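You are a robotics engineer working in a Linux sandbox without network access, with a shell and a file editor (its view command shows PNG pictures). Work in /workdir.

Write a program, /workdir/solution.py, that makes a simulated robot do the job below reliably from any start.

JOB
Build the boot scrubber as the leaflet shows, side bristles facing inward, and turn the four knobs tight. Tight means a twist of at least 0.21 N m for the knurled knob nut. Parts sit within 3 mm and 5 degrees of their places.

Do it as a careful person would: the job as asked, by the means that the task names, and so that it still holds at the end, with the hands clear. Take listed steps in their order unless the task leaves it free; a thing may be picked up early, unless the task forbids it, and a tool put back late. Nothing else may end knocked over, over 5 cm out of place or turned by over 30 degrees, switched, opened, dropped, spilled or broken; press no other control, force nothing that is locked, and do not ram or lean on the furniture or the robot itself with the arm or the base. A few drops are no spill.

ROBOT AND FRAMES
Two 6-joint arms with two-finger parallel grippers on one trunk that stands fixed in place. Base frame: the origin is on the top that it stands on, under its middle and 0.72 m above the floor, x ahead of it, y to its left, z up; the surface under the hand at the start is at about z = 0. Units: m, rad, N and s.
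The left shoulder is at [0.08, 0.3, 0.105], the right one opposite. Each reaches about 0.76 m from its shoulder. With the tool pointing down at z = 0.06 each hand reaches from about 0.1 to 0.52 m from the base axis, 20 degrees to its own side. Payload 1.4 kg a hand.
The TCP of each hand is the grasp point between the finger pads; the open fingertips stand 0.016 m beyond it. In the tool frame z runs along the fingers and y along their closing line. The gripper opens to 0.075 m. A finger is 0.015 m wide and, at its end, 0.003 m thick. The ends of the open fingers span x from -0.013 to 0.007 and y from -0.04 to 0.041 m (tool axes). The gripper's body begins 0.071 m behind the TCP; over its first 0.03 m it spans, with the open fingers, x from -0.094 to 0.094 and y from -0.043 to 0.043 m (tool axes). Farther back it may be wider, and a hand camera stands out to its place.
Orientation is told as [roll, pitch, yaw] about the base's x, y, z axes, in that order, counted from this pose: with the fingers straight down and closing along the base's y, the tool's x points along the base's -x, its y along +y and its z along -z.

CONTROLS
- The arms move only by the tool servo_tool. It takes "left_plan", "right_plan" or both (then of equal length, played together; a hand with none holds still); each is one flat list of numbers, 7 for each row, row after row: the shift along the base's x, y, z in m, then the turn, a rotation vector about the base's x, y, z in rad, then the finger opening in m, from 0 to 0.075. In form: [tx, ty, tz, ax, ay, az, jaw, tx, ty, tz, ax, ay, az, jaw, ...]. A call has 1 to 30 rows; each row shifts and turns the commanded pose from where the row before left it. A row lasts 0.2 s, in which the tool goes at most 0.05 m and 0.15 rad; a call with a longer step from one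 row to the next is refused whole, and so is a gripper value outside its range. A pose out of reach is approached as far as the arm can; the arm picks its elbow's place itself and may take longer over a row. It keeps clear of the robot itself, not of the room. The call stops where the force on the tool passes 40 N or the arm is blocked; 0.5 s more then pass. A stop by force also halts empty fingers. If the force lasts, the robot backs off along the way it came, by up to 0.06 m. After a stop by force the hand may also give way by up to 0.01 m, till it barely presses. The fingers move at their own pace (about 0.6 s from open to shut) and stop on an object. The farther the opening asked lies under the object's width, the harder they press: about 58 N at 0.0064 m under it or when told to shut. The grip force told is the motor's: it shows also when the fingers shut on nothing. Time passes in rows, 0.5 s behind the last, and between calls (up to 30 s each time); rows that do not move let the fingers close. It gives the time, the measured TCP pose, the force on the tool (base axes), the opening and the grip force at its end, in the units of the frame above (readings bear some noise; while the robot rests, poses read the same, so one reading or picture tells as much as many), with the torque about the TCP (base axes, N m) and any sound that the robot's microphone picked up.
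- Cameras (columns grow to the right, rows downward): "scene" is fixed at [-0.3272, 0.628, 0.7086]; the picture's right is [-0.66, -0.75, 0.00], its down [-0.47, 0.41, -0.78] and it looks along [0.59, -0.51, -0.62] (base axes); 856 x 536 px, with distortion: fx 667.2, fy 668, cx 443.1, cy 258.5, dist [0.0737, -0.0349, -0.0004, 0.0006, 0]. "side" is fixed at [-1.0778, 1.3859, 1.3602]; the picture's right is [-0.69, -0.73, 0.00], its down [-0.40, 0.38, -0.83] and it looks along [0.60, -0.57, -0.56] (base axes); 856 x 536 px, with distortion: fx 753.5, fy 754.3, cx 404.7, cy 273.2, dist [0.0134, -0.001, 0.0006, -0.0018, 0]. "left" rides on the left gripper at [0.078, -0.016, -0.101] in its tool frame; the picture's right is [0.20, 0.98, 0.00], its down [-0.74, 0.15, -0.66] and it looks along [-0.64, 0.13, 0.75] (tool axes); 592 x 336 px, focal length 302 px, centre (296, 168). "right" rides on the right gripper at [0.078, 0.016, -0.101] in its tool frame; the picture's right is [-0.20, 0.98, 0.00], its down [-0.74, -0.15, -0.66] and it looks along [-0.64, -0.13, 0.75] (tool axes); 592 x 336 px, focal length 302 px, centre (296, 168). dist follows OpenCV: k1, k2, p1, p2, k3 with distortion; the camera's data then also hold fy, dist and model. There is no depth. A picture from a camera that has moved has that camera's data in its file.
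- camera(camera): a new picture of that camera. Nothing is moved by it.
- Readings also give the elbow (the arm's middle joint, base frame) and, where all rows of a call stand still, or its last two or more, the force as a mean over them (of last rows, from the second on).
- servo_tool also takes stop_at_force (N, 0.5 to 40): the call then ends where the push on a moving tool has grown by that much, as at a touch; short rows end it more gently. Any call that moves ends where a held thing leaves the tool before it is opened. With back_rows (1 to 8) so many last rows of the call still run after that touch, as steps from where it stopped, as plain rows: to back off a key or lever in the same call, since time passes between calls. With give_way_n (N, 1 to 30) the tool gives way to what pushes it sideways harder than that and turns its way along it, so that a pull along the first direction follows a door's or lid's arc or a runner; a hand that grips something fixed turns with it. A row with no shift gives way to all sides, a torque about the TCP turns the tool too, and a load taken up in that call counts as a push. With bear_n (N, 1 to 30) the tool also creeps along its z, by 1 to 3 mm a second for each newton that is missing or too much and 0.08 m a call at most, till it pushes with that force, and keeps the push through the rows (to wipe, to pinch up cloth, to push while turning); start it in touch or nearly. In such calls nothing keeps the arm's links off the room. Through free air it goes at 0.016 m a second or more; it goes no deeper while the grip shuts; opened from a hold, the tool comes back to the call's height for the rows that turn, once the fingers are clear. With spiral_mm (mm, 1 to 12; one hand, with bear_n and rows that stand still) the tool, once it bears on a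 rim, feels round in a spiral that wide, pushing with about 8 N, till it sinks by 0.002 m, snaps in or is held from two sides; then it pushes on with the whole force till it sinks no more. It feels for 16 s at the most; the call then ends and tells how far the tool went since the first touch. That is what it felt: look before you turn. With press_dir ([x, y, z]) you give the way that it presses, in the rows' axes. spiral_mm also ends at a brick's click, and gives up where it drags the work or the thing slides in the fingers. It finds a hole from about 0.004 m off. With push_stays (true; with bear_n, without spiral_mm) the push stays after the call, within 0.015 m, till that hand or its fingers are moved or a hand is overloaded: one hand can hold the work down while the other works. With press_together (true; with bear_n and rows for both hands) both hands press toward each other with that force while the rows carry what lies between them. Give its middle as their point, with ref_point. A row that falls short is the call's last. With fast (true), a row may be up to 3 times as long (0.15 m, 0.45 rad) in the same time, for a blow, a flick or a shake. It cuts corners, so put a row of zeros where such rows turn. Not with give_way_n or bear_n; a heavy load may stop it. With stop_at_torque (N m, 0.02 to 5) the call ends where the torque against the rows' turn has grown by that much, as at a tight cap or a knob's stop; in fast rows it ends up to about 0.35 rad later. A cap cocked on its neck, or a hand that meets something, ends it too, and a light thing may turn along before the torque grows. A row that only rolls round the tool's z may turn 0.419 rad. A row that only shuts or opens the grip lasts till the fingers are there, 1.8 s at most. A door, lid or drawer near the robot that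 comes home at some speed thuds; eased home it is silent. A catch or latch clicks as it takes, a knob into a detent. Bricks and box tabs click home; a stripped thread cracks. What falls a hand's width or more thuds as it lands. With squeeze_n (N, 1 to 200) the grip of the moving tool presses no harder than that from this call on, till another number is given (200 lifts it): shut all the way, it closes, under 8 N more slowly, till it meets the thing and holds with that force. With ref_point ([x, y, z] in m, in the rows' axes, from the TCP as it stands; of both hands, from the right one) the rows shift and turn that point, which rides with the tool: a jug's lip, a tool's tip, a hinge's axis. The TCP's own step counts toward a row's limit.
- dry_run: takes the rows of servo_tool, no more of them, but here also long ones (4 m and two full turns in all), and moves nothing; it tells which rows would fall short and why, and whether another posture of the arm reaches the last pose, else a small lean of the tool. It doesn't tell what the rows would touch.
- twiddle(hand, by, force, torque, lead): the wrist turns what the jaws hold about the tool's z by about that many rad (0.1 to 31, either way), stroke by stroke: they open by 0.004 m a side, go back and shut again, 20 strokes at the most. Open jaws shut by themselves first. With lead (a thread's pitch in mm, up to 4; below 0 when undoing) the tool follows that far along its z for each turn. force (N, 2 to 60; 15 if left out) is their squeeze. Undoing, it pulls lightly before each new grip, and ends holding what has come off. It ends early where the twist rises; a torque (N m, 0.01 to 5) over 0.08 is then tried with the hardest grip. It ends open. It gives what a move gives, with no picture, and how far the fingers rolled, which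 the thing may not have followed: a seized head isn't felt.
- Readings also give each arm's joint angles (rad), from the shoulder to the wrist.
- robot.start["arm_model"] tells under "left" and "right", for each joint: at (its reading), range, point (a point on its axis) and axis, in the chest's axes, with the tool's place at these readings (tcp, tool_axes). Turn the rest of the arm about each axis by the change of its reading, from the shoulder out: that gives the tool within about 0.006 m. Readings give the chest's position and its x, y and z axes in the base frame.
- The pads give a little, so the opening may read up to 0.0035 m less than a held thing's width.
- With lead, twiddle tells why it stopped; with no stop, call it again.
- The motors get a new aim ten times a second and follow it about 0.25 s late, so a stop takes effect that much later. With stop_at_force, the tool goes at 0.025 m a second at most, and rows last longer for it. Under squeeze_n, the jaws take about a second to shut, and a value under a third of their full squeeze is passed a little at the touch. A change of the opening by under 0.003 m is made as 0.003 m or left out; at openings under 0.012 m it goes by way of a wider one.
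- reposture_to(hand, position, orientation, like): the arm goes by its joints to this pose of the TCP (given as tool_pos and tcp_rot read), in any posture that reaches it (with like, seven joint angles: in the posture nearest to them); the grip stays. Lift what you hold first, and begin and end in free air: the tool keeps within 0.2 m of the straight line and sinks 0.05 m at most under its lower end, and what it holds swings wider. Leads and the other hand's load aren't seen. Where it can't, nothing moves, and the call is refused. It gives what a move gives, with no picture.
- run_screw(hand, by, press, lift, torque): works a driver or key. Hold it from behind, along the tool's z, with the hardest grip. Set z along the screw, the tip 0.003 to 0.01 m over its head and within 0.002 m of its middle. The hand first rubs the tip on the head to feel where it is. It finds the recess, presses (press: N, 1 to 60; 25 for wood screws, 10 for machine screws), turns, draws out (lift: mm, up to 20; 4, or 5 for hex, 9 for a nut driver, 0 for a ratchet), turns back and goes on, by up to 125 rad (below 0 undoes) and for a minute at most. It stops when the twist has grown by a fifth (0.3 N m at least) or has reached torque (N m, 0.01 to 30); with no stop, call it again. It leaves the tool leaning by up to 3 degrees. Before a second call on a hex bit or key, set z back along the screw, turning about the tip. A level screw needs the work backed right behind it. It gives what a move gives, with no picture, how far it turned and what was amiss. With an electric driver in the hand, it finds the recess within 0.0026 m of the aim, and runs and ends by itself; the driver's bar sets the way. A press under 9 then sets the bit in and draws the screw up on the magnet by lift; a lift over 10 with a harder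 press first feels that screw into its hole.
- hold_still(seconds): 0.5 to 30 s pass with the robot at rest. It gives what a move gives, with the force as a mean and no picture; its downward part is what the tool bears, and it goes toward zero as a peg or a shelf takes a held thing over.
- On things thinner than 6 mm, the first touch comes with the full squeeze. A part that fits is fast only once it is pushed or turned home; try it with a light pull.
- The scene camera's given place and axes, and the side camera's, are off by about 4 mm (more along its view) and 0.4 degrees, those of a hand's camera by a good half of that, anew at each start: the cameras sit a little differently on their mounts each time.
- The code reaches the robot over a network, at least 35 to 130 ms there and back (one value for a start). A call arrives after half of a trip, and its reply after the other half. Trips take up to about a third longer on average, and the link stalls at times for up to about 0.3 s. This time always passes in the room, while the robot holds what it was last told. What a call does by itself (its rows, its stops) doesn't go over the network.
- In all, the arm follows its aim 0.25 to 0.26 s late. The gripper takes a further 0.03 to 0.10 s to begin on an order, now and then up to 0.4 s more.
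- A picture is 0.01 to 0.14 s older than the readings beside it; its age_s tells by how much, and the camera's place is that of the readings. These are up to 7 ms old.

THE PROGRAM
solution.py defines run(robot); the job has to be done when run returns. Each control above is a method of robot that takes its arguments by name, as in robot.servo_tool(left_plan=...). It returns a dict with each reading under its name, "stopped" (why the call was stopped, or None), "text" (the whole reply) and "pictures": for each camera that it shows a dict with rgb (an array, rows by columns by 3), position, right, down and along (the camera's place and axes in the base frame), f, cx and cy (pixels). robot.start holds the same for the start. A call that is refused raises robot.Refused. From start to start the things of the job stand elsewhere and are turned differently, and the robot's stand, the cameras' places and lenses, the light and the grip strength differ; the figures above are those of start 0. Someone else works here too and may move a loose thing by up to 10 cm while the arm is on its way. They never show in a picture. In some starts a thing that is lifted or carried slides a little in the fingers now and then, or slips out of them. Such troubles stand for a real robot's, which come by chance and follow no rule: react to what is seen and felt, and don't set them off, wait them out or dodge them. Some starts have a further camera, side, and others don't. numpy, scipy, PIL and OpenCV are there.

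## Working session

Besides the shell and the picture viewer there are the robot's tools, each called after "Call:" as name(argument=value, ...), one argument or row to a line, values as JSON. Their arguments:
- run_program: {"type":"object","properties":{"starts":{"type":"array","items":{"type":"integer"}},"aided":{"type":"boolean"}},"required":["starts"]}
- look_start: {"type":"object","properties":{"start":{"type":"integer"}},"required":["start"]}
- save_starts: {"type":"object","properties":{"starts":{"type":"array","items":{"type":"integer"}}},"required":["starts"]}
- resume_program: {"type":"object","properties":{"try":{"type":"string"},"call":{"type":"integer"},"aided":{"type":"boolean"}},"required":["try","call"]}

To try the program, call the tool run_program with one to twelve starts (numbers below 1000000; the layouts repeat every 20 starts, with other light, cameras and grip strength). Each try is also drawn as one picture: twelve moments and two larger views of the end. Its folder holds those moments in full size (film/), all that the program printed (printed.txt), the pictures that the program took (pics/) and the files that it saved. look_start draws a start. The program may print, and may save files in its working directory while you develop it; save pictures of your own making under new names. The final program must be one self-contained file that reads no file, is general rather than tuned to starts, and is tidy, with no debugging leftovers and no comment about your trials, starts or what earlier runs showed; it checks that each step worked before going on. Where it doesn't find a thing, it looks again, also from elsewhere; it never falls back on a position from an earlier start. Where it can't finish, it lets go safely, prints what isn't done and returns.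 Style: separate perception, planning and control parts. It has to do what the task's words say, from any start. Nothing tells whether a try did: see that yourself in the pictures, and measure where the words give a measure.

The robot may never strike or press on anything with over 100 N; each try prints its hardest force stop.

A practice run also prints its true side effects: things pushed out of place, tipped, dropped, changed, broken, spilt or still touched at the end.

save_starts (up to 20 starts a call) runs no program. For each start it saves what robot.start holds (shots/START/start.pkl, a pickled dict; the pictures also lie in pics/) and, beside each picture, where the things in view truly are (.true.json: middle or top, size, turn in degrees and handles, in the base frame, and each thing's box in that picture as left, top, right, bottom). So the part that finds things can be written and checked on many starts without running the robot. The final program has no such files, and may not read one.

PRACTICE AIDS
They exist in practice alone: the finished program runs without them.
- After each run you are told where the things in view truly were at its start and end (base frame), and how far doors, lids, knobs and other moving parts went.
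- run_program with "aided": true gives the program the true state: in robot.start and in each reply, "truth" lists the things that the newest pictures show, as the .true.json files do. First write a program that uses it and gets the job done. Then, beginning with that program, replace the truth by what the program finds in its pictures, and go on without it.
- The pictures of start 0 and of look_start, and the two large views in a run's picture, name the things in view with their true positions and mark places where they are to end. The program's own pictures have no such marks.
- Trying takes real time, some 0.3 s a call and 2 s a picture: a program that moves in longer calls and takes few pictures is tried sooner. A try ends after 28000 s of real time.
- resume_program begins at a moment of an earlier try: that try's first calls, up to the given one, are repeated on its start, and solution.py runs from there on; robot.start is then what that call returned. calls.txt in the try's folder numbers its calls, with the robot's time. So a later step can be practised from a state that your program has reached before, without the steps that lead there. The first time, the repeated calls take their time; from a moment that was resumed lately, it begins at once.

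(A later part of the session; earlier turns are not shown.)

View /workdir/v/a.png

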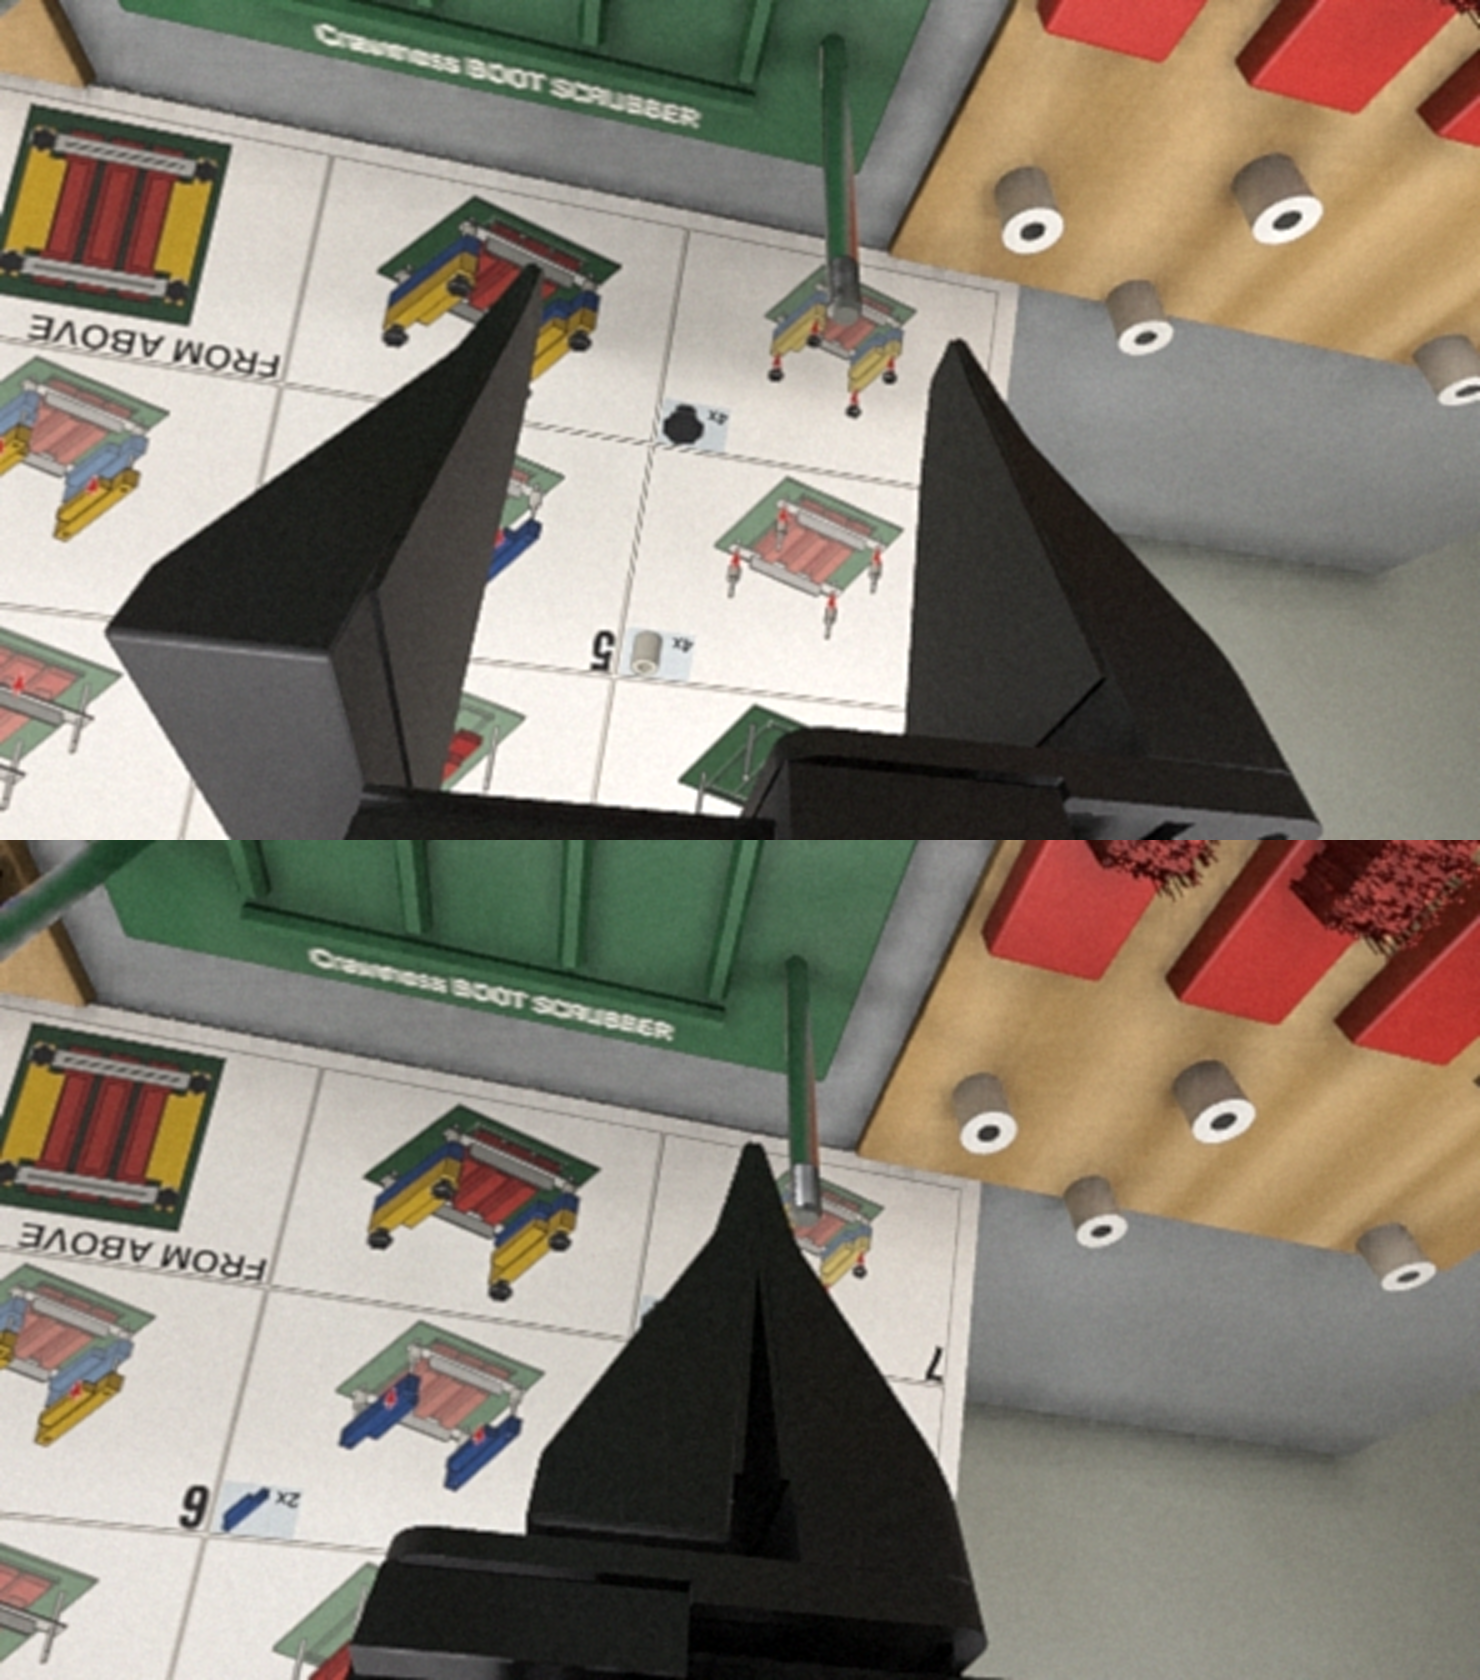

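```bash
cd /workdir; mkdir -p dev; cat > dev/kin0.py <<'EOF'
import numpy as np, pickle
from scipy.spatial.transform import Rotation as Rot
R0=np.diag([-1.,1,-1])
class Kin:
    def __init__(s,model,chest):
        idx=[0,1,3,4,5,6]
        s.at=np.array(model['at'])[idx]; s.rng=np.array(model['range'])[idx]
        s.pt=np.array(model['point'])[idx]+chest; s.ax=np.array(model['axis'])[idx]
        s.ax/=np.linalg.norm(s.ax,axis=1)[:,None]
        s.tcp=np.array(model['tcp'])+chest; s.R=Rot.from_matrix(np.array(model['tool_axes']).T).as_matrix()
    def fk(s,q,jac=False):
        R=np.eye(3);t=np.zeros(3);P=[];A=[]
        for i in range(6):
            P.append(R@s.pt[i]+t);A.append(R@s.ax[i])
            Ri=Rot.from_rotvec(s.ax[i]*(q[i]-s.at[i])).as_matrix()
            t=R@(s.pt[i]-Ri@s.pt[i])+t; R=R@Ri
        p=R@s.tcp+t; Rt=R@s.R
        if jac:
            P=np.array(P);A=np.array(A)
            return p,Rt,np.vstack([np.cross(A,p-P).T,A.T]),P,A
        return p,Rt
    def ik(s,p,R,q=None):
        q=s.at.copy() if q is None else q.copy()
        for it in range(60):
            pc,Rc,J,_,_=s.fk(q,True)
            e=np.r_[p-pc,Rot.from_matrix(R@Rc.T).as_rotvec()]
            if np.linalg.norm(e)<1e-6: break
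            d=np.linalg.solve(J.T@J+1e-4*np.eye(6),J.T@e)
            q+=d*min(1,0.4/np.abs(d).max())
        return q,np.linalg.norm(e),min((q-s.rng[:,0]).min(),(s.rng[:,1]-q).min())
def tool(yaw,tilt):
    return Rot.from_euler('ZY',[yaw,-tilt]).as_matrix()@R0
if __name__=='__main__':
    d=pickle.load(open('shots/0/start.pkl','rb'))
    k=Kin(d['arm_model']['left'],np.array([0,0,0.105]))
    print('min outward tilt (deg) for margin 0.05; rows z, cols r')
    rs=np.arange(0.12,0.70,0.04)
    print('     ',' '.join('%5.2f'%r for r in rs))
    for z in [0.01,0.03,0.06,0.1,0.125,0.14,0.16,0.18,0.2,0.25,0.3]:
        row=[]
        for r in rs:
            ok=[]
            for t in range(-50,91,4):
                q,e,m=k.ik(np.array([0.06+r,0.3,z]),tool(0,np.radians(t)))
                if e<1e-4 and m>0.05: ok.append(t)
            row.append('%3d:%2d'%(ok[0],ok[-1]) if ok else '   -  ')
        print('%.3f'%z,''.join(row))
EOF
python3 dev/kin0.py
```

```text
min outward tilt (deg) for margin 0.05; rows z, cols r
       0.12  0.16  0.20  0.24  0.28  0.32  0.36  0.40  0.44  0.48  0.52  0.56  0.60  0.64  0.68
0.010 -50:38-50:46-42:46-38:50-30:58-22:66-18:74-10:78 -2:82  6:82 14:86 22:90 30:90 42:90 50:90
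0.030 -50:42-46:50-38:54-34:58-26:62-18:70-14:78 -6:82 -2:82  6:86 14:90 26:90 34:90 42:90 54:90
0.060 -46:46-38:54-30:62-26:62-22:66-14:74-10:82 -2:86  2:86 10:90 18:90 26:90 34:90 46:90 54:90
0.100 -22:50-22:58-18:66-14:74-14:74 -6:82 -2:90  2:90  6:90 14:90 22:90 30:90 38:90 46:90 58:90
0.125 -10:54-10:62-10:70-10:82 -6:82 -2:86  2:90  6:90 10:90 18:90 26:90 34:90 42:90 50:90 58:90
0.140  -2:58 -6:62 -6:74 -6:82 -2:86 -2:90  2:90  6:90 14:90 18:90 26:90 34:90 42:90 50:90 62:90
0.160  10:58  2:66 -2:74  2:90  2:90  6:90  6:90 10:90 18:90 22:90 30:90 38:90 46:90 54:90 62:90
0.180  18:62 10:70  6:78  6:90  6:90 10:90 10:90 14:90 18:90 26:90 34:90 42:90 46:90 58:90 66:90
0.200  22:66 14:74 10:82 10:90 10:90 14:90 14:90 18:90 22:90 26:90 34:90 42:90 50:90 58:90 66:90
0.250  38:78 30:82 26:90 22:90 22:90 22:90 26:90 26:90 30:90 38:90 42:90 50:90 58:90 66:90 74:90
0.300  50:86 42:90 38:90 34:90 34:90 34:90 34:90 38:90 38:90 46:90 50:90 58:90 66:90 74:90 82:90
```

```bash
cd /workdir; cat > dev/base0.py <<'EOF'
import numpy as np, pickle, time
from scipy.spatial.transform import Rotation as Rot
R0=np.diag([-1.,1,-1])
IDX=[0,1,3,4,5,6]
def rv(v): return Rot.from_rotvec(v).as_matrix()
def lg(R): return Rot.from_matrix(R).as_rotvec()
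class Kin:
    def __init__(s,model,chest):
        s.at=np.array(model['at'])[IDX]; s.rng=np.array(model['range'])[IDX]
        s.pt=np.array(model['point'])[IDX]+chest; s.ax=np.array(model['axis'])[IDX]
        s.ax/=np.linalg.norm(s.ax,axis=1)[:,None]
        s.tcp=np.array(model['tcp'])+chest; s.R=Rot.from_matrix(np.array(model['tool_axes']).T).as_matrix()
    def fk(s,q,jac=False):
        R=np.eye(3);t=np.zeros(3);P=[];A=[]
        for i in range(6):
            P.append(R@s.pt[i]+t);A.append(R@s.ax[i])
            Ri=rv(s.ax[i]*(q[i]-s.at[i]))
            t=R@(s.pt[i]-Ri@s.pt[i])+t; R=R@Ri
        p=R@s.tcp+t; Rt=R@s.R
        if jac:
            P=np.array(P);A=np.array(A)
            return p,Rt,np.vstack([np.cross(A,p-P).T,A.T]),P,A
        return p,Rt
    def ik(s,p,R,q=None):
        q=s.at.copy() if q is None else q.copy()
        for it in range(60):
            pc,Rc,J,_,_=s.fk(q,True)
            e=np.r_[p-pc,lg(R@Rc.T)]
            if np.linalg.norm(e)<1e-6: break
            d=np.linalg.solve(J.T@J+1e-4*np.eye(6),J.T@e)
            q+=d*min(1,0.4/np.abs(d).max())
        return q,np.linalg.norm(e),min((q-s.rng[:,0]).min(),(s.rng[:,1]-q).min())
def tool(yaw,tilt,side=0):
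    return Rot.from_euler('ZYX',[yaw,-tilt,side]).as_matrix()@R0
class Bot:
    def __init__(s,robot):
        s.robot=robot; s.r=robot.start; s.log=[]
        s.kin={h:Kin(robot.start['arm_model'][h],np.array([0,0,0.105])) for h in('left','right')} if 'arm_model' in robot.start else None
        s.jaw={'left':0.075,'right':0.075}; s.hist=[]
    def q(s,h): return np.array(s.r[h+'_joint angles'])[IDX]
    def pose(s,h): return np.array(s.r[h+'_tool_pos']),Rot.from_euler('xyz',s.r[h+'_tcp_rot']).as_matrix()@R0
    def rows(s,h,rows,**kw):
        for i in range(0,len(rows),30):
            s.r=s.robot.servo_tool(**{h+'_plan':[float(v) for r in rows[i:i+30] for v in r]},**kw)
            s.hist.append({k:v for k,v in s.r.items() if k not in('pictures','truth')})
            if s.r['stopped']: print('STOP',s.r['stopped']); break
        return s.r
    def path(s,h,poses,**kw):
        p,R=s.pose(h); rows=[]
        for p2,R2 in poses:
            dp=p2-p; dr=lg(R2@R.T); n=max(1,int(np.ceil(max(np.linalg.norm(dp)/0.049,np.linalg.norm(dr)/0.148))))
            rows+=[[*(dp/n),*(dr/n),s.jaw[h]]]*n; p,R=p2,R2
        return s.rows(h,rows,**kw)
    def goq(s,h,q):
        k=s.kin[h]; q0=s.q(h); p0,Ra=k.fk(q0); p1,Rb=k.fk(q)
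        n=max(1,int(np.ceil(max(np.linalg.norm(p1-p0)/0.04,np.linalg.norm(lg(Rb@Ra.T))/0.13))))
        return s.path(h,[k.fk(q0+(q-q0)*(i+1)/n) for i in range(n)])
    def go(s,h,p,R):
        q,e,m=s.kin[h].ik(np.array(p),R,s.q(h))
        assert e<1e-4 and m>0,(p,e,m)
        return s.goq(h,q)
    def snap(s,cam,tag=''):
        c=s.robot.camera(camera=cam); P=c['pictures'][cam]
        s.log.append(dict(cam=cam,tag=tag,pic=P,r={k:v for k,v in s.r.items() if k not in('pictures','truth')},truth=c.get('truth'),nh=len(s.hist)))
        return P
    def save(s):
        pickle.dump(dict(log=s.log,start=s.robot.start,hist=s.hist),open('log.pkl','wb'))
EOF
cat dev/base0.py > solution.py; cat >> solution.py <<'EOF'
def run(robot):
    b=Bot(robot); t0=time.time(); print('t0',t0)
    base=np.array([t['centre'] for t in robot.start['truth'] if 'base' in t['name']][0]); base[2]=0.01
    rng=np.random.default_rng(1)
    for h,sg in(('left',1),('right',-1)):
        k=b.kin[h]
        if h=='left':
            for d in ([0,0,0],[0.0005,0,0],[0,0.0005,0],[0,0,-0.0005],[-0.0005,0,0],[0,0,0.0005]):
                o=[]
                for i in range(6):
                    b.rows(h,[[*d,0,0,0,0.075]]); o.append(np.round(b.pose(h)[0]*1000,1).tolist())
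                print(d,o)
        cam=np.array([0.078,-0.016*sg,-0.101]); along=np.array([-0.64,0.13*sg,0.75]); down=np.array([-0.74,0.15*sg,-0.66])
        Q=[]
        while len(Q)<16:
            p=np.array([rng.uniform(0.15,0.40),sg*rng.uniform(-0.1,0.33),rng.uniform(0.19,0.30)])
            R=tool(rng.uniform(-2.2,2.2),rng.uniform(-0.6,0.5),rng.uniform(-0.7,0.7))
            c=p+R@cam; v=base-c; v/=np.linalg.norm(v)
            aim=R@(along-0.22*down); aim/=np.linalg.norm(aim)
            if v@aim<np.cos(0.22) or np.linalg.norm(base-c)>0.42: continue
            q,e,m=k.ik(p,R)
            if e<1e-4 and m>0.08: Q.append(q)
        Q.sort(key=lambda q:q[5])
        b.go(h,[0.3,0.3*sg,0.22],tool(0,0.35))
        for q in Q:
            b.goq(h,q); pp,RR=b.pose(h); p,R=k.fk(q); p2,R2=k.fk(b.q(h))
            print(h,'err',np.round((pp-p)*1000,1),np.round(np.degrees(lg(RR@R.T)),2),'fk',np.round((pp-p2)*1000,1),np.round(np.degrees(lg(RR@R2.T)),2),b.r[h+'_wrist_force'])
            b.snap(h)
        b.go(h,[0.25,0.4*sg,0.22],tool(0,0.35))
    b.snap('scene')
    b.save(); print('t1',time.time(),time.time()-t0)
EOF
```

```text
(no output)
```

Call:
run_program(
  starts=[0,1,2,16],
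  aided=true,
)

```text
start 0: the program ran to its end; ended at 96 s after 105 calls; force stops 0; side effects: none; picture: runs/004_start0/film.png
truly, at the start (base frame, m): scrubber base middle [0.325, 0.058, 0.064], turned -90.0 degrees; red sole brush middle [0.28, 0.233, 0.029], turned -90.0 degrees; red sole brush middle [0.28, 0.301, 0.029], turned -90.0 degrees; red sole brush middle [0.28, 0.369, 0.029], turned -90.0 degrees; scraper bar middle [0.28, 0.434, 0.023], turned 0.0 degrees; scraper bar middle [0.28, 0.49, 0.023], turned 0.0 degrees; spacer sleeve middle [0.509, 0.372, 0.009], turned 93.0 degrees; spacer sleeve middle [0.507, 0.333, 0.009], turned -98.0 degrees; spacer sleeve middle [0.416, 0.376, 0.021], turned 26.0 degrees; spacer sleeve middle [0.457, 0.503, 0.021], turned -119.0 degrees; blue side brush middle [0.28, -0.124, 0.025], turned -90.0 degrees; blue side brush middle [0.28, -0.204, 0.025], turned 90.0 degrees; yellow side brush middle [0.28, -0.284, 0.025], turned -90.0 degrees; yellow side brush middle [0.28, -0.364, 0.025], turned 90.0 degrees; knurled knob nut middle [0.445, -0.132, 0.022], turned -90.0 degrees; knurled knob nut middle [0.445, -0.202, 0.022], turned -90.0 degrees
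truly, at the end (base frame, m): scrubber base middle [0.325, 0.058, 0.064], turned -90.0 degrees; red sole brush middle [0.28, 0.233, 0.029], turned -90.0 degrees; red sole brush middle [0.28, 0.301, 0.029], turned -90.0 degrees; red sole brush middle [0.28, 0.369, 0.029], turned -90.0 degrees; scraper bar middle [0.28, 0.434, 0.023], turned 0.0 degrees; scraper bar middle [0.28, 0.49, 0.023], turned 0.0 degrees; spacer sleeve middle [0.509, 0.372, 0.009], turned 93.0 degrees; spacer sleeve middle [0.507, 0.333, 0.009], turned -98.0 degrees; spacer sleeve middle [0.416, 0.376, 0.021], turned 26.0 degrees; spacer sleeve middle [0.457, 0.503, 0.021], turned -119.0 degrees; blue side brush middle [0.28, -0.124, 0.025], turned -90.0 degrees; blue side brush middle [0.28, -0.204, 0.025], turned 90.0 degrees; yellow side brush middle [0.28, -0.284, 0.025], turned -90.0 degrees; yellow side brush middle [0.28, -0.364, 0.025], turned 90.0 degrees; knurled knob nut middle [0.445, -0.132, 0.022], turned -90.0 degrees; knurled knob nut middle [0.445, -0.202, 0.022], turned -90.0 degrees
]
left err [ 1.6 -1.7  0.4] [0.75 0.36 0.27] fk [ 0.2 -0.  -0. ] [ 0.08 -0.03 -0.  ] [1.1, -1.3, 3.2]
left err [-1.7  1.3  0. ] [-0.77  0.09 -0.15] fk [0.  0.  0.2] [-0.07 -0.08  0.06] [-0.9, 2.2, -3.1]
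left err [ 0.7 -0.5  0. ] [ 0.33  0.18 -0.24] fk [0.5 0.1 0.5] [-0.09 -0.04  0.1 ] [-1.0, -1.0, 1.4]
left err [ 1.5  1.6 -0.8] [ 0.12 -0.24  0.59] fk [0.1 0.3 0.5] [-0.04 -0.12  0.01] [-3.6, 4.4, -4.9]
left err [-1.1 -1.7  2.1] [-0.12  0.17 -0.36] fk [ 0.1 -0.2  0.2] [-0.06 -0.03 -0.01] [2.4, -2.2, 3.7]
left err [-2.9 -1.2 -1.3] [-0.06 -0.16 -0.36] fk [-0.  -0.1  0.4] [ 0.   -0.09 -0.02] [2.5, -2.0, 2.9]
left err [2.  0.4 0.4] [0.38 0.33 0.25] fk [ 0.2 -0.2 -0.3] [0.05 0.04 0.02] [1.2, -2.5, 2.7]
left err [-0.8  0.6 -0.9] [ 0.13 -0.27 -0.11] fk [ 0.2  0.3 -0.3] [0.06 0.11 0.07] [-3.1, -0.6, -3.1]
right err [0.4 0.2 0.4] [ 0.22 -0.2  -0.32] fk [-0.1  0.5  0.3] [ 0.01 -0.09  0.09] [1.3, 0.0, 1.1]
right err [-1.2 -0.8 -0.7] [0.31 0.4  0.45] fk [-0.1  0.5 -0.6] [0.02 0.08 0.11] [-3.4, -3.8, -3.4]
right err [ 0.7  1.7 -1.1] [-0.3   0.09 -0.51] fk [-0.2  0.1  0. ] [-0.04 -0.04  0.07] [0.2, -1.1, -1.3]
right err [-0.7 -0.9 -0. ] [ 0.2  -0.15  0.24] fk [-0.3  0.5 -0.3] [0.06 0.13 0.09] [-2.0, -4.1, -4.6]
right err [0.8 0.3 0. ] [-0.09  0.29 -0.27] fk [ 0.   0.2 -0.3] [ 0.04 -0.01  0.01] [1.3, 2.2, 1.9]
right err [ 2.1 -0.4  0.5] [-0.09 -0.53 -0.15] fk [-0.   0.   0.1] [ 0.07 -0.02  0.07] [1.8, 3.9, 2.2]
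right err [-2.8  0.1  0.3] [ 0.49 -0.47  0.27] fk [ 0.   0.3 -0.3] [-0.02 -0.06  0.06] [-2.1, -0.4, -3.0]
right err [ 0.7 -1.3  0.6] [-0.11  0.34 -0.73] fk [ 0.2  0.1 -0.2] [-0.   -0.03 -0.1 ] [-0.8, -2.8, -0.8]
right err [-1.   0.6 -2. ] [0.04 0.36 0.76] fk [ 0.2 -0.  -0.7] [-0.07 -0.03  0.01] [-1.5, -4.1, -4.2]
right err [ 1.3  0.6 -0.1] [-0.49  0.   -0.16] fk [-0.1  0.1  0.2] [ 0.07  0.02 -0.  ] [1.4, 0.8, 1.0]
right err [-0.1 -2.   0.4] [-0.29  0.56 -0.34] fk [ 0.3 -0.3 -0.5] [-0.   -0.   -0.11] [0.3, -0.8, -2.1]
right err [-0.3  0.6  2.5] [-0.08 -0.98 -0.23] fk [0.3 0.1 0.2] [ 0.03 -0.16  0.05] [4.7, 0.7, 2.3]
right err [ 0.5  0.1 -0.7] [-0.02  0.46 -0.34] fk [ 0.4 -0.1 -0.1] [-0.08 -0.1  -0.11] [2.2, -0.4, -2.2]
right err [-0.7  0.6  0.2] [ 0.29 -0.62  0.2 ] fk [0.1 0.  0.5] [ 0.03 -0.1   0.04] [-0.5, 0.1, 1.2]
right err [-0.4 -1.2 -1.3] [ 0.01  0.14 -0.02] fk [-0.1 -0.3  0. ] [-0.04  0.01 -0.02] [-3.4, -1.9, -2.6]
right err [ 0.4 -0.2  1.3] [ 0.05  0.37 -0.24] fk [-0.  -0.2 -0.1] [-0.01  0.03  0.01] [-3.4, -4.4, -2.8]
t1 1798365865.3873448 176.80649590492249

start 1: the program ran to its end; ended at 99 s after 105 calls; force stops 0; side effects: none; picture: runs/004_start1/film.png
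truly, at the start (base frame, m): scrubber base middle [0.325, 0.058, 0.064], turned -90.0 degrees; red sole brush middle [0.28, 0.233, 0.029], turned -90.0 degrees; red sole brush middle [0.28, 0.301, 0.029], turned -90.0 degrees; red sole brush middle [0.28, 0.369, 0.029], turned -90.0 degrees; scraper bar middle [0.28, 0.434, 0.023], turned 0.0 degrees; scraper bar middle [0.28, 0.49, 0.023], turned 0.0 degrees; spacer sleeve middle [0.426, 0.47, 0.021], turned 81.0 degrees; spacer sleeve middle [0.475, 0.304, 0.021], turned 105.0 degrees; spacer sleeve middle [0.417, 0.325, 0.021], turned 88.0 degrees; spacer sleeve middle [0.462, 0.46, 0.021], turned 11.0 degrees; blue side brush middle [0.28, -0.124, 0.025], turned -90.0 degrees; blue side brush middle [0.28, -0.204, 0.025], turned 90.0 degrees; yellow side brush middle [0.28, -0.284, 0.025], turned -90.0 degrees; yellow side brush middle [0.317, -0.447, 0.021], turned -124.0 degrees; knurled knob nut middle [0.435, -0.15, 0.022], turned 15.0 degrees; knurled knob nut middle [0.445, -0.202, 0.022], turned -90.0 degrees
truly, at the end (base frame, m): scrubber base middle [0.325, 0.058, 0.064], turned -90.0 degrees; red sole brush middle [0.28, 0.233, 0.029], turned -90.0 degrees; red sole brush middle [0.252, 0.311, 0.029], turned -90.0 degrees; red sole brush middle [0.28, 0.369, 0.029], turned -90.0 degrees; scraper bar middle [0.28, 0.434, 0.023], turned 0.0 degrees; scraper bar middle [0.28, 0.49, 0.023], turned 0.0 degrees; spacer sleeve middle [0.426, 0.47, 0.021], turned 81.0 degrees; spacer sleeve middle [0.475, 0.304, 0.021], turned 105.0 degrees; spacer sleeve middle [0.417, 0.325, 0.021], turned 88.0 degrees; spacer sleeve middle [0.462, 0.46, 0.021], turned 11.0 degrees; blue side brush middle [0.28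, -0.124, 0.025], turned -90.0 degrees; blue side brush middle [0.28, -0.204, 0.025], turned 90.0 degrees; yellow side brush middle [0.28, -0.284, 0.025], turned -90.0 degrees; yellow side brush middle [0.317, -0.447, 0.021], turned -124.0 degrees; knurled knob nut middle [0.435, -0.15, 0.022], turned 15.0 degrees; knurled knob nut middle [0.445, -0.202, 0.022], turned -90.0 degrees
2, 0.6, -0.3]
left err [-0.9  0.4  1.5] [ 0.35 -0.1  -0.12] fk [0.2 0.3 0.1] [ 0.01 -0.    0.1 ] [-0.9, -0.7, 1.4]
left err [ 1.5 -0.8 -1.2] [-0.45  0.18  0.24] fk [-0.4 -0.1 -0.2] [-0.05  0.01 -0.15] [2.5, -1.9, 2.3]
left err [-0.6  0.4 -0.4] [ 0.3   0.34 -0.07] fk [-0.   0.3 -0.3] [0.03 0.11 0.02] [-2.4, 0.4, -3.7]
left err [ 0.3  1.4 -1.4] [ 0.29 -0.4   0.36] fk [-0.2  0.  -0.1] [ 0.    0.06 -0.07] [-3.9, 5.3, -5.3]
left err [ 0.3 -1.4  1.1] [-0.43  0.28 -0.52] fk [-0.1  0.3  0.1] [ 0.04 -0.1   0.02] [3.0, -0.9, 2.5]
left err [-0.5  0.3  0.4] [ 0.14 -0.29 -0.19] fk [0.2 0.6 0.5] [ 0.06 -0.01  0.02] [-3.2, 1.7, -2.7]
left err [ 0.5 -0.7  1.2] [ 0.12  0.45 -0.09] fk [ 0.2  0.1 -0.3] [ 0.04  0.12 -0.04] [1.4, -1.4, 2.1]
left err [-2.   0.6 -1.8] [ 0.35 -0.16  0.35] fk [0.1 0.3 0.3] [-0.11  0.01  0.13] [-3.9, 0.2, -3.1]
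right err [-1.4 -1.2 -0.9] [-0.73 -0.12 -0.07] fk [0.  0.1 0.4] [ 0.01 -0.1   0.01] [-1.7, -0.7, -2.7]
right err [0.2 0.2 0.1] [ 0.5  -0.2   0.28] fk [ 0.1 -0.3 -0.1] [-0.06 -0.01  0.01] [1.5, -0.8, 0.3]
right err [ 0.4  1.5 -0.8] [-0.09  0.19  0.  ] fk [ 0.3 -0.2  0.3] [-0.01 -0.02 -0.01] [1.6, 2.1, 2.9]
right err [-1.7 -1.7  1.1] [-0.29 -0.37  0.29] fk [-0.3  0.  -0.2] [ 0.01  0.07 -0.  ] [-3.2, -3.4, -4.9]
right err [1.  1.5 0.2] [ 0.31  0.53 -0.15] fk [-0.1  0.3  0.3] [ 0.19  0.01 -0.11] [1.5, 2.1, 1.6]
right err [-0.1 -0.7 -0. ] [ 0.14 -0.01  0.02] fk [ 0.1 -0.2 -0.2] [-0.05 -0.   -0.02] [0.9, 0.1, 1.8]
right err [ 0.1 -0.4 -1.2] [-0.53 -0.08 -0.1 ] fk [0.  0.3 0.1] [-0.05 -0.1  -0.03] [-4.3, 0.2, -3.6]
right err [0.9 0.3 1.2] [0.12 0.29 0.45] fk [-0.2  0.5  0.2] [0.07 0.05 0.02] [2.3, 0.0, 2.9]
right err [-0.6 -2.7 -1.7] [-0.2  -0.14 -0.3 ] fk [ 0.   0.  -0.1] [-0.03 -0.01  0.04] [-1.1, -3.4, -3.7]
right err [0.1 2.9 0.7] [-0.19 -0.07  0.01] fk [0.1 0.1 0. ] [-0.01 -0.02 -0.03] [1.8, 1.8, 2.2]
right err [0.8 0.3 0.2] [ 0.25 -0.03  0.17] fk [ 0.1 -0.2 -0. ] [-0.02 -0.04 -0.07] [1.3, 2.0, 1.4]
right err [-1.8 -1.2  1.4] [-0.38 -0.14  0.03] fk [-0.2 -0.2 -0. ] [-0.01  0.07  0.01] [-3.9, 1.3, -2.6]
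right err [0.2 0.9 0. ] [0.35 0.41 0.45] fk [0.  0.3 0.6] [ 0.06  0.04 -0.05] [1.4, -0.5, 2.0]
right err [ 0.6 -0.6 -0.1] [-0.62 -0.4   0.06] fk [-0.2  0.1  0.3] [ 0.01 -0.07  0.02] [-1.7, 0.6, -2.5]
right err [-1.8 -1.3 -0.3] [ 0.36  0.75 -0.26] fk [ 0.4 -0.   0. ] [ 0.02 -0.03  0.01] [-0.6, -0.4, -1.5]
right err [ 1.6  0.2 -2.4] [0.01 0.17 0.48] fk [-0.1 -0.2 -0.1] [-0.05  0.08  0.08] [-3.0, -2.9, -3.4]
t1 1798365869.653482 181.41165113449097

start 2: the program ran to its end; ended at 96 s after 105 calls; force stops 0; side effects: none; picture: runs/004_start2/film.png
truly, at the start (base frame, m): scrubber base middle [0.325, 0.058, 0.064], turned -90.0 degrees; red sole brush middle [0.28, 0.233, 0.029], turned -90.0 degrees; red sole brush middle [0.28, 0.301, 0.029], turned -90.0 degrees; red sole brush middle [0.28, 0.369, 0.029], turned -90.0 degrees; scraper bar middle [0.28, 0.434, 0.023], turned 0.0 degrees; scraper bar middle [0.239, 0.494, 0.023], turned 171.0 degrees; spacer sleeve middle [0.445, 0.243, 0.021], turned -90.0 degrees; spacer sleeve middle [0.477, 0.43, 0.021], turned -166.0 degrees; spacer sleeve middle [0.445, 0.482, 0.021], turned 34.0 degrees; spacer sleeve middle [0.417, 0.389, 0.021], turned 116.0 degrees; blue side brush middle [0.28, -0.124, 0.025], turned -90.0 degrees; blue side brush middle [0.28, -0.204, 0.025], turned 90.0 degrees; yellow side brush middle [0.28, -0.284, 0.025], turned -90.0 degrees; yellow side brush middle [0.28, -0.364, 0.025], turned 90.0 degrees; knurled knob nut middle [0.423, -0.119, 0.022], turned 163.0 degrees; knurled knob nut middle [0.445, -0.202, 0.022], turned -90.0 degrees
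truly, at the end (base frame, m): scrubber base middle [0.325, 0.058, 0.064], turned -90.0 degrees; red sole brush middle [0.28, 0.233, 0.029], turned -90.0 degrees; red sole brush middle [0.28, 0.301, 0.029], turned -90.0 degrees; red sole brush middle [0.28, 0.369, 0.029], turned -90.0 degrees; scraper bar middle [0.28, 0.434, 0.023], turned 0.0 degrees; scraper bar middle [0.239, 0.494, 0.023], turned 171.0 degrees; spacer sleeve middle [0.445, 0.243, 0.021], turned -90.0 degrees; spacer sleeve middle [0.477, 0.43, 0.021], turned -166.0 degrees; spacer sleeve middle [0.445, 0.482, 0.021], turned 34.0 degrees; spacer sleeve middle [0.417, 0.389, 0.021], turned 116.0 degrees; blue side brush middle [0.28, -0.124, 0.025], turned -90.0 degrees; blue side brush middle [0.28, -0.204, 0.025], turned 90.0 degrees; yellow side brush middle [0.28, -0.284, 0.025], turned -90.0 degrees; yellow side brush middle [0.28, -0.364, 0.025], turned 90.0 degrees; knurled knob nut middle [0.423, -0.119, 0.022], turned 163.0 degrees; knurled knob nut middle [0.445, -0.202, 0.022], turned -90.0 degrees
ft err [ 0.7 -1.   2.1] [ 0.12 -0.14 -0.07] fk [-0.5  0.   0.3] [-0.05 -0.05 -0.01] [0.1, -0.1, 2.0]
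left err [-2.1 -1.8 -1. ] [-0.32 -0.1  -0.01] fk [-0.1  0.2 -0.2] [0.07 0.03 0.05] [-0.4, 2.0, -2.9]
left err [ 1.   0.5 -0.2] [0.38 0.15 0.16] fk [-0.   0.1 -0.1] [ 0.09 -0.07  0.06] [-0.3, 0.9, -1.6]
left err [ 0.7  1.7 -0.5] [-0.08 -0.29  0.25] fk [-0.  -0.1 -0.2] [-0.07  0.03  0.02] [-2.8, 4.8, -4.0]
left err [ 0.3 -2.1  0.5] [ 0.07  0.48 -0.27] fk [-0.1  0.2 -0.6] [ 0.07  0.08 -0.  ] [2.3, -1.3, 2.1]
left err [-1.2 -0.4 -1.1] [-0.28 -0.29 -0.37] fk [ 0.1  0.4 -0.4] [0.06 0.09 0.09] [-1.6, 2.0, -2.7]
left err [0.5 0.6 2. ] [0.41 0.14 0.09] fk [ 0.2 -0.2  0.5] [-0.04 -0.04  0.03] [-2.0, 0.1, -3.1]
left err [-0.4 -0.7 -1.3] [-0.   -0.03  0.15] fk [-0.2  0.1  0.1] [ 0.04 -0.1  -0.02] [3.1, -0.7, 1.6]
right err [ 2.3 -2.5  3.8] [ 0.46 -0.25 -0.26] fk [-0.2  0.2  0.1] [0.03 0.1  0.12] [-0.9, 0.5, -0.8]
right err [-2.1  1.2 -2. ] [-0.2   0.16  0.1 ] fk [-0.3  0.1 -0.1] [ 0.01 -0.02  0.07] [-2.8, -2.2, -3.4]
right err [ 0.5  1.  -0.3] [-0.16  0.34  0.16] fk [-0.1  0.2  0.1] [ 0.04 -0.04 -0.01] [1.3, 1.2, 2.1]
right err [ 1.  -0.1 -0.2] [ 0.47 -0.62  0.24] fk [-0.2 -0.  -0.1] [-0.04  0.03 -0.02] [1.1, 3.9, 3.3]
right err [-0.2 -0.4 -0.5] [-0.3   0.76 -0.27] fk [-0.1  0.1 -0.4] [0.03 0.06 0.03] [1.0, 1.5, 1.8]
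right err [0.9 0.1 0.8] [-0.15 -0.37 -0.41] fk [ 0.1 -0.3  0.2] [ 0.01 -0.09 -0.09] [0.3, 3.6, 2.7]
right err [-1.4 -0.9 -0.6] [ 0.04 -0.22 -0.05] fk [ 0.5 -0.2 -0.1] [-0.08  0.03 -0.03] [0.0, 0.6, -2.3]
right err [1.  0.6 1. ] [ 0.29  0.39 -0.07] fk [-0.1  0.2  0.3] [ 0.06  0.04 -0.06] [1.2, -0.2, 1.7]
right err [-2.4 -0.  -0.6] [-0.25 -0.14  0.27] fk [-0.1 -0.1  0.3] [ 0.04 -0.11 -0.04] [-0.7, -3.6, -3.0]
right err [ 1.7  0.8 -0.1] [-0.41 -0.1   0.17] fk [-0.1  0.1  0.2] [-0.05 -0.04  0.05] [4.6, 2.3, 2.0]
right err [-0.2  0.1 -0.4] [0.13 0.25 0.33] fk [-0.1  0.4 -0. ] [ 0.08 -0.    0.04] [0.4, -0.4, -0.8]
right err [-0.  -1.   1.8] [-0.13 -0.46 -0.32] fk [-0.3  0.1 -0.2] [-0.02  0.12  0.01] [-1.3, 0.0, -1.7]
right err [-0.4 -0.5 -0.9] [-0.19  0.51 -0.  ] fk [0.4 0.3 0.1] [-0.04  0.04 -0.15] [1.5, 0.9, 2.9]
right err [-0.4  1.7  0.8] [-0.09 -0.38  0.34] fk [-0.1 -0.   0.2] [-0.04  0.05  0.03] [-0.7, 1.6, 1.3]
right err [-0.3 -1.7  0.1] [ 0.13  0.05 -0.5 ] fk [ 0.1 -0.3 -0.3] [-0.1   0.03 -0.08] [1.8, 0.0, 1.7]
right err [ 1.3 -1.1 -2. ] [-0.23  0.08  0.04] fk [-0.  -0.   0.3] [-0.06  0.01 -0.03] [-0.8, -2.1, -1.7]
t1 1798365861.8505912 173.8576364517212

start 16: the program ran to its end; ended at 90 s after 105 calls; force stops 0; side effects: none; picture: runs/004_start16/film.png
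truly, at the start (base frame, m): scrubber base middle [0.375, 0.058, 0.064], turned -90.0 degrees; red sole brush middle [0.33, 0.233, 0.029], turned -90.0 degrees; red sole brush middle [0.33, 0.301, 0.029], turned -90.0 degrees; red sole brush middle [0.33, 0.369, 0.029], turned -90.0 degrees; scraper bar middle [0.33, 0.434, 0.023], turned 0.0 degrees; scraper bar middle [0.33, 0.49, 0.023], turned 0.0 degrees; spacer sleeve middle [0.495, 0.243, 0.021], turned -90.0 degrees; spacer sleeve middle [0.526, 0.465, 0.021], turned -115.0 degrees; spacer sleeve middle [0.469, 0.323, 0.021], turned 144.0 degrees; spacer sleeve middle [0.533, 0.315, 0.021], turned -2.0 degrees; blue side brush middle [0.33, -0.124, 0.025], turned -90.0 degrees; blue side brush middle [0.33, -0.204, 0.025], turned 90.0 degrees; yellow side brush middle [0.33, -0.284, 0.025], turned -90.0 degrees; yellow side brush middle [0.33, -0.364, 0.025], turned 90.0 degrees; knurled knob nut middle [0.487, -0.106, 0.022], turned -54.0 degrees; knurled knob nut middle [0.494, -0.18, 0.022], turned -75.0 degrees
truly, at the end (base frame, m): scrubber base middle [0.375, 0.058, 0.064], turned -90.0 degrees; red sole brush middle [0.33, 0.233, 0.029], turned -90.0 degrees; red sole brush middle [0.33, 0.301, 0.029], turned -90.0 degrees; red sole brush middle [0.33, 0.369, 0.029], turned -90.0 degrees; scraper bar middle [0.33, 0.434, 0.023], turned 0.0 degrees; scraper bar middle [0.33, 0.49, 0.023], turned 0.0 degrees; spacer sleeve middle [0.495, 0.243, 0.021], turned -90.0 degrees; spacer sleeve middle [0.526, 0.465, 0.021], turned -115.0 degrees; spacer sleeve middle [0.469, 0.323, 0.021], turned 144.0 degrees; spacer sleeve middle [0.533, 0.315, 0.021], turned -2.0 degrees; blue side brush middle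 [0.33, -0.124, 0.025], turned -90.0 degrees; blue side brush middle [0.33, -0.204, 0.025], turned 90.0 degrees; yellow side brush middle [0.33, -0.284, 0.025], turned -90.0 degrees; yellow side brush middle [0.33, -0.364, 0.025], turned 90.0 degrees; knurled knob nut middle [0.487, -0.106, 0.022], turned -54.0 degrees; knurled knob nut middle [0.494, -0.18, 0.022], turned -75.0 degrees

left err [-0.2 -1.8  2.8] [-0.2  -0.12  0.02] fk [-0.  -0.5  0.2] [-0.05 -0.07  0.01] [0.7, 2.7, -2.4]
left err [ 1.   1.2 -3.2] [ 0.25 -0.19 -0.32] fk [-0.3  0.1 -0.2] [ 0.07 -0.05 -0.04] [-2.9, 1.5, -2.8]
left err [ 1.3 -2.2  2.3] [-0.16  0.07  0.2 ] fk [-0.   0.1  0. ] [-0.02  0.04 -0.07] [1.9, -2.8, 3.6]
left err [-3.   0.6 -0.7] [0.33 0.18 0.04] fk [-0.2  0.3 -0.5] [ 0.09  0.1  -0.03] [1.2, -3.7, 3.3]
left err [-2.   0.4 -4. ] [-0.02  0.04  0.06] fk [ 0.2 -0.1 -0.2] [ 0.01 -0.05 -0.09] [-3.4, 3.3, -4.3]
left err [ 1.8 -3.   1. ] [-0.36  0.1  -0.24] fk [ 0.2 -0.3 -0.1] [-0.12 -0.05  0.13] [3.1, -2.6, 3.2]
left err [0.4 3.5 1.2] [0.29 0.14 0.12] fk [-0.1 -0.  -0.3] [-0.04 -0.01  0.01] [0.6, -1.6, 1.6]
left err [-1.   1.  -0.6] [-0.1  -0.33  0.15] fk [ 0.2  0.2 -0.3] [-0.    0.07  0.05] [-1.4, -0.9, 1.7]
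right err [-0.8 -1.3  1. ] [ 0.   -0.17 -0.23] fk [-0.2  0.1  0.3] [-0.06 -0.06  0.05] [1.6, 3.2, 2.7]
right err [0.2 0.6 0.9] [-0.04 -0.14  0.14] fk [-0.1 -0.2  0. ] [-0.06  0.03 -0.02] [-1.1, -2.2, -3.1]
right err [-0.3  0.  -3.2] [-0.1   0.52  0.24] fk [-0.2 -0.5 -0.2] [-0.05  0.12 -0.03] [1.7, 3.4, 2.1]
right err [ 1.6  0.3 -0.8] [-0.04 -0.33 -0.3 ] fk [0.1 0.4 0.1] [0.07 0.07 0.03] [-0.5, 1.7, 1.0]
right err [-0.  -2.6  0.2] [0.04 0.08 0.43] fk [0.3 0.4 0.4] [ 0.13 -0.07  0.1 ] [-2.3, -3.6, -2.6]
right err [-0.6  4.5  0.4] [ 0.37 -0.06 -0.08] fk [ 0.3 -0.1  0.1] [-0.07 -0.03 -0.04] [0.4, 0.9, 0.0]
right err [-0.8 -0.7  1. ] [-0.69  0.22  0.25] fk [0.  0.2 0.3] [ 0.05 -0.04 -0.06] [1.9, 1.9, 1.6]
right err [-0.5 -0.9  0.6] [ 0.91  0.02 -0.05] fk [ 0.1 -0.1 -0. ] [ 0.01 -0.03 -0.07] [1.0, -4.0, -3.0]
right err [0.3 2.2 0.7] [-0.68  0.39  0.19] fk [-0.3 -0.3 -0.2] [-0.11  0.14  0.05] [1.8, 3.2, 2.9]
right err [ 0.6 -2.8  1.4] [-0.   -0.76 -0.23] fk [ 0.1 -0.1 -0.6] [-0.06  0.03 -0.1 ] [2.3, 2.2, 3.0]
right err [-0.4  1.7 -6.9] [-0.19  0.87 -0.27] fk [-0.1  0.1  0.1] [-0.03 -0.04 -0.04] [0.3, -1.7, -2.2]
right err [-1.5 -2.   3.6] [ 0.5  -0.31  0.46] fk [ 0.3 -0.1 -0.6] [-0.02  0.03 -0.05] [-3.1, -3.9, -4.3]
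right err [1.6 2.1 1.9] [-0.22  0.2  -0.3 ] fk [-0.1  0.  -0.3] [-0.09  0.04 -0.02] [-1.3, -2.1, -2.1]
right err [-1.1  0.7  0. ] [-0.29  0.03  0.26] fk [-0.7 -0.1 -0.7] [-0.11  0.11  0.05] [-0.1, 2.6, 2.3]
right err [ 2.6 -2.9 -0.4] [-0.04 -0.08 -0.49] fk [-0.3  0.1  0.3] [0.03 0.03 0.03] [1.3, -0.2, 1.6]
right err [-1.2 -0.8  0.9] [ 0.23 -0.23 -0.01] fk [0.3 0.4 0.6] [ 0.1  -0.11  0.02] [-5.7, -2.2, -4.0]
t1 1798365855.0534818 165.89435267448425
```

```bash
cd /workdir; head -7 runs/004_start0/printed.txt; cat > dev/vw.py <<'EOF'
import cv2, numpy as np, pickle, sys
def sheet(ims,cols,out,scale=1.0):
    ims=[cv2.resize(i,None,fx=scale,fy=scale,interpolation=cv2.INTER_CUBIC if scale>1 else cv2.INTER_AREA) for i in ims]
    H=max(i.shape[0] for i in ims);W=max(i.shape[1] for i in ims)
    rows=(len(ims)+cols-1)//cols
    S=np.zeros((rows*H,cols*W,3),np.uint8)
    for k,i in enumerate(ims): S[k//cols*H:k//cols*H+i.shape[0],k%cols*W:k%cols*W+i.shape[1]]=i
    cv2.imwrite(out,S)
def bgr(P,txt=None):
    i=np.ascontiguousarray(P['rgb'][:,:,::-1])
    if txt is not None: cv2.putText(i,str(txt),(3,i.shape[0]-6),0,0.6,(0,255,255),2)
    return i
def load(run): return pickle.load(open(f'/workdir/runs/{run}/log.pkl','rb'))
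EOF
python3 -c "
import sys; sys.path.insert(0,'dev')
from vw import *
L=load('004_start0')['log']
sheet([bgr(l['pic'],i) for i,l in enumerate(L[:32])][0:32:3][:12],3,'v/a.png')
"
```

```text
t0 1798365688.5808496
[0, 0, 0] [[397.5, 296.7, 112.2], [397.5, 296.7, 112.2], [397.5, 296.8, 112.2], [397.5, 296.8, 112.2], [397.5, 296.8, 112.2], [397.5, 296.8, 112.2]]
[0.0005, 0, 0] [[397.5, 296.8, 112.2], [397.5, 297.1, 112.2], [398.4, 296.7, 112.5], [398.4, 296.7, 112.5], [399.6, 296.8, 113.1], [399.6, 296.8, 113.1]]
[0, 0.0005, 0] [[399.8, 297.1, 112.7], [399.8, 297.1, 112.7], [400.4, 297.6, 113.6], [400.2, 298.0, 113.6], [400.3, 298.4, 113.8], [400.3, 298.4, 113.8]]
[0, 0, -0.0005] [[400.5, 298.8, 113.7], [400.5, 298.8, 113.7], [400.4, 299.3, 112.8], [400.3, 299.3, 112.8], [400.1, 299.2, 110.7], [399.9, 299.3, 110.8]]
[-0.0005, 0, 0] [[399.9, 299.3, 110.7], [399.9, 299.3, 110.7], [399.1, 299.5, 109.6], [398.1, 299.3, 108.4], [398.1, 299.3, 108.4], [397.3, 299.2, 108.4]]
[0, 0, 0.0005] [[397.3, 299.2, 108.4], [397.1, 299.3, 108.5], [397.1, 299.3, 108.6], [397.2, 299.5, 109.5], [397.3, 299.6, 109.5], [397.8, 299.6, 110.6]]
```

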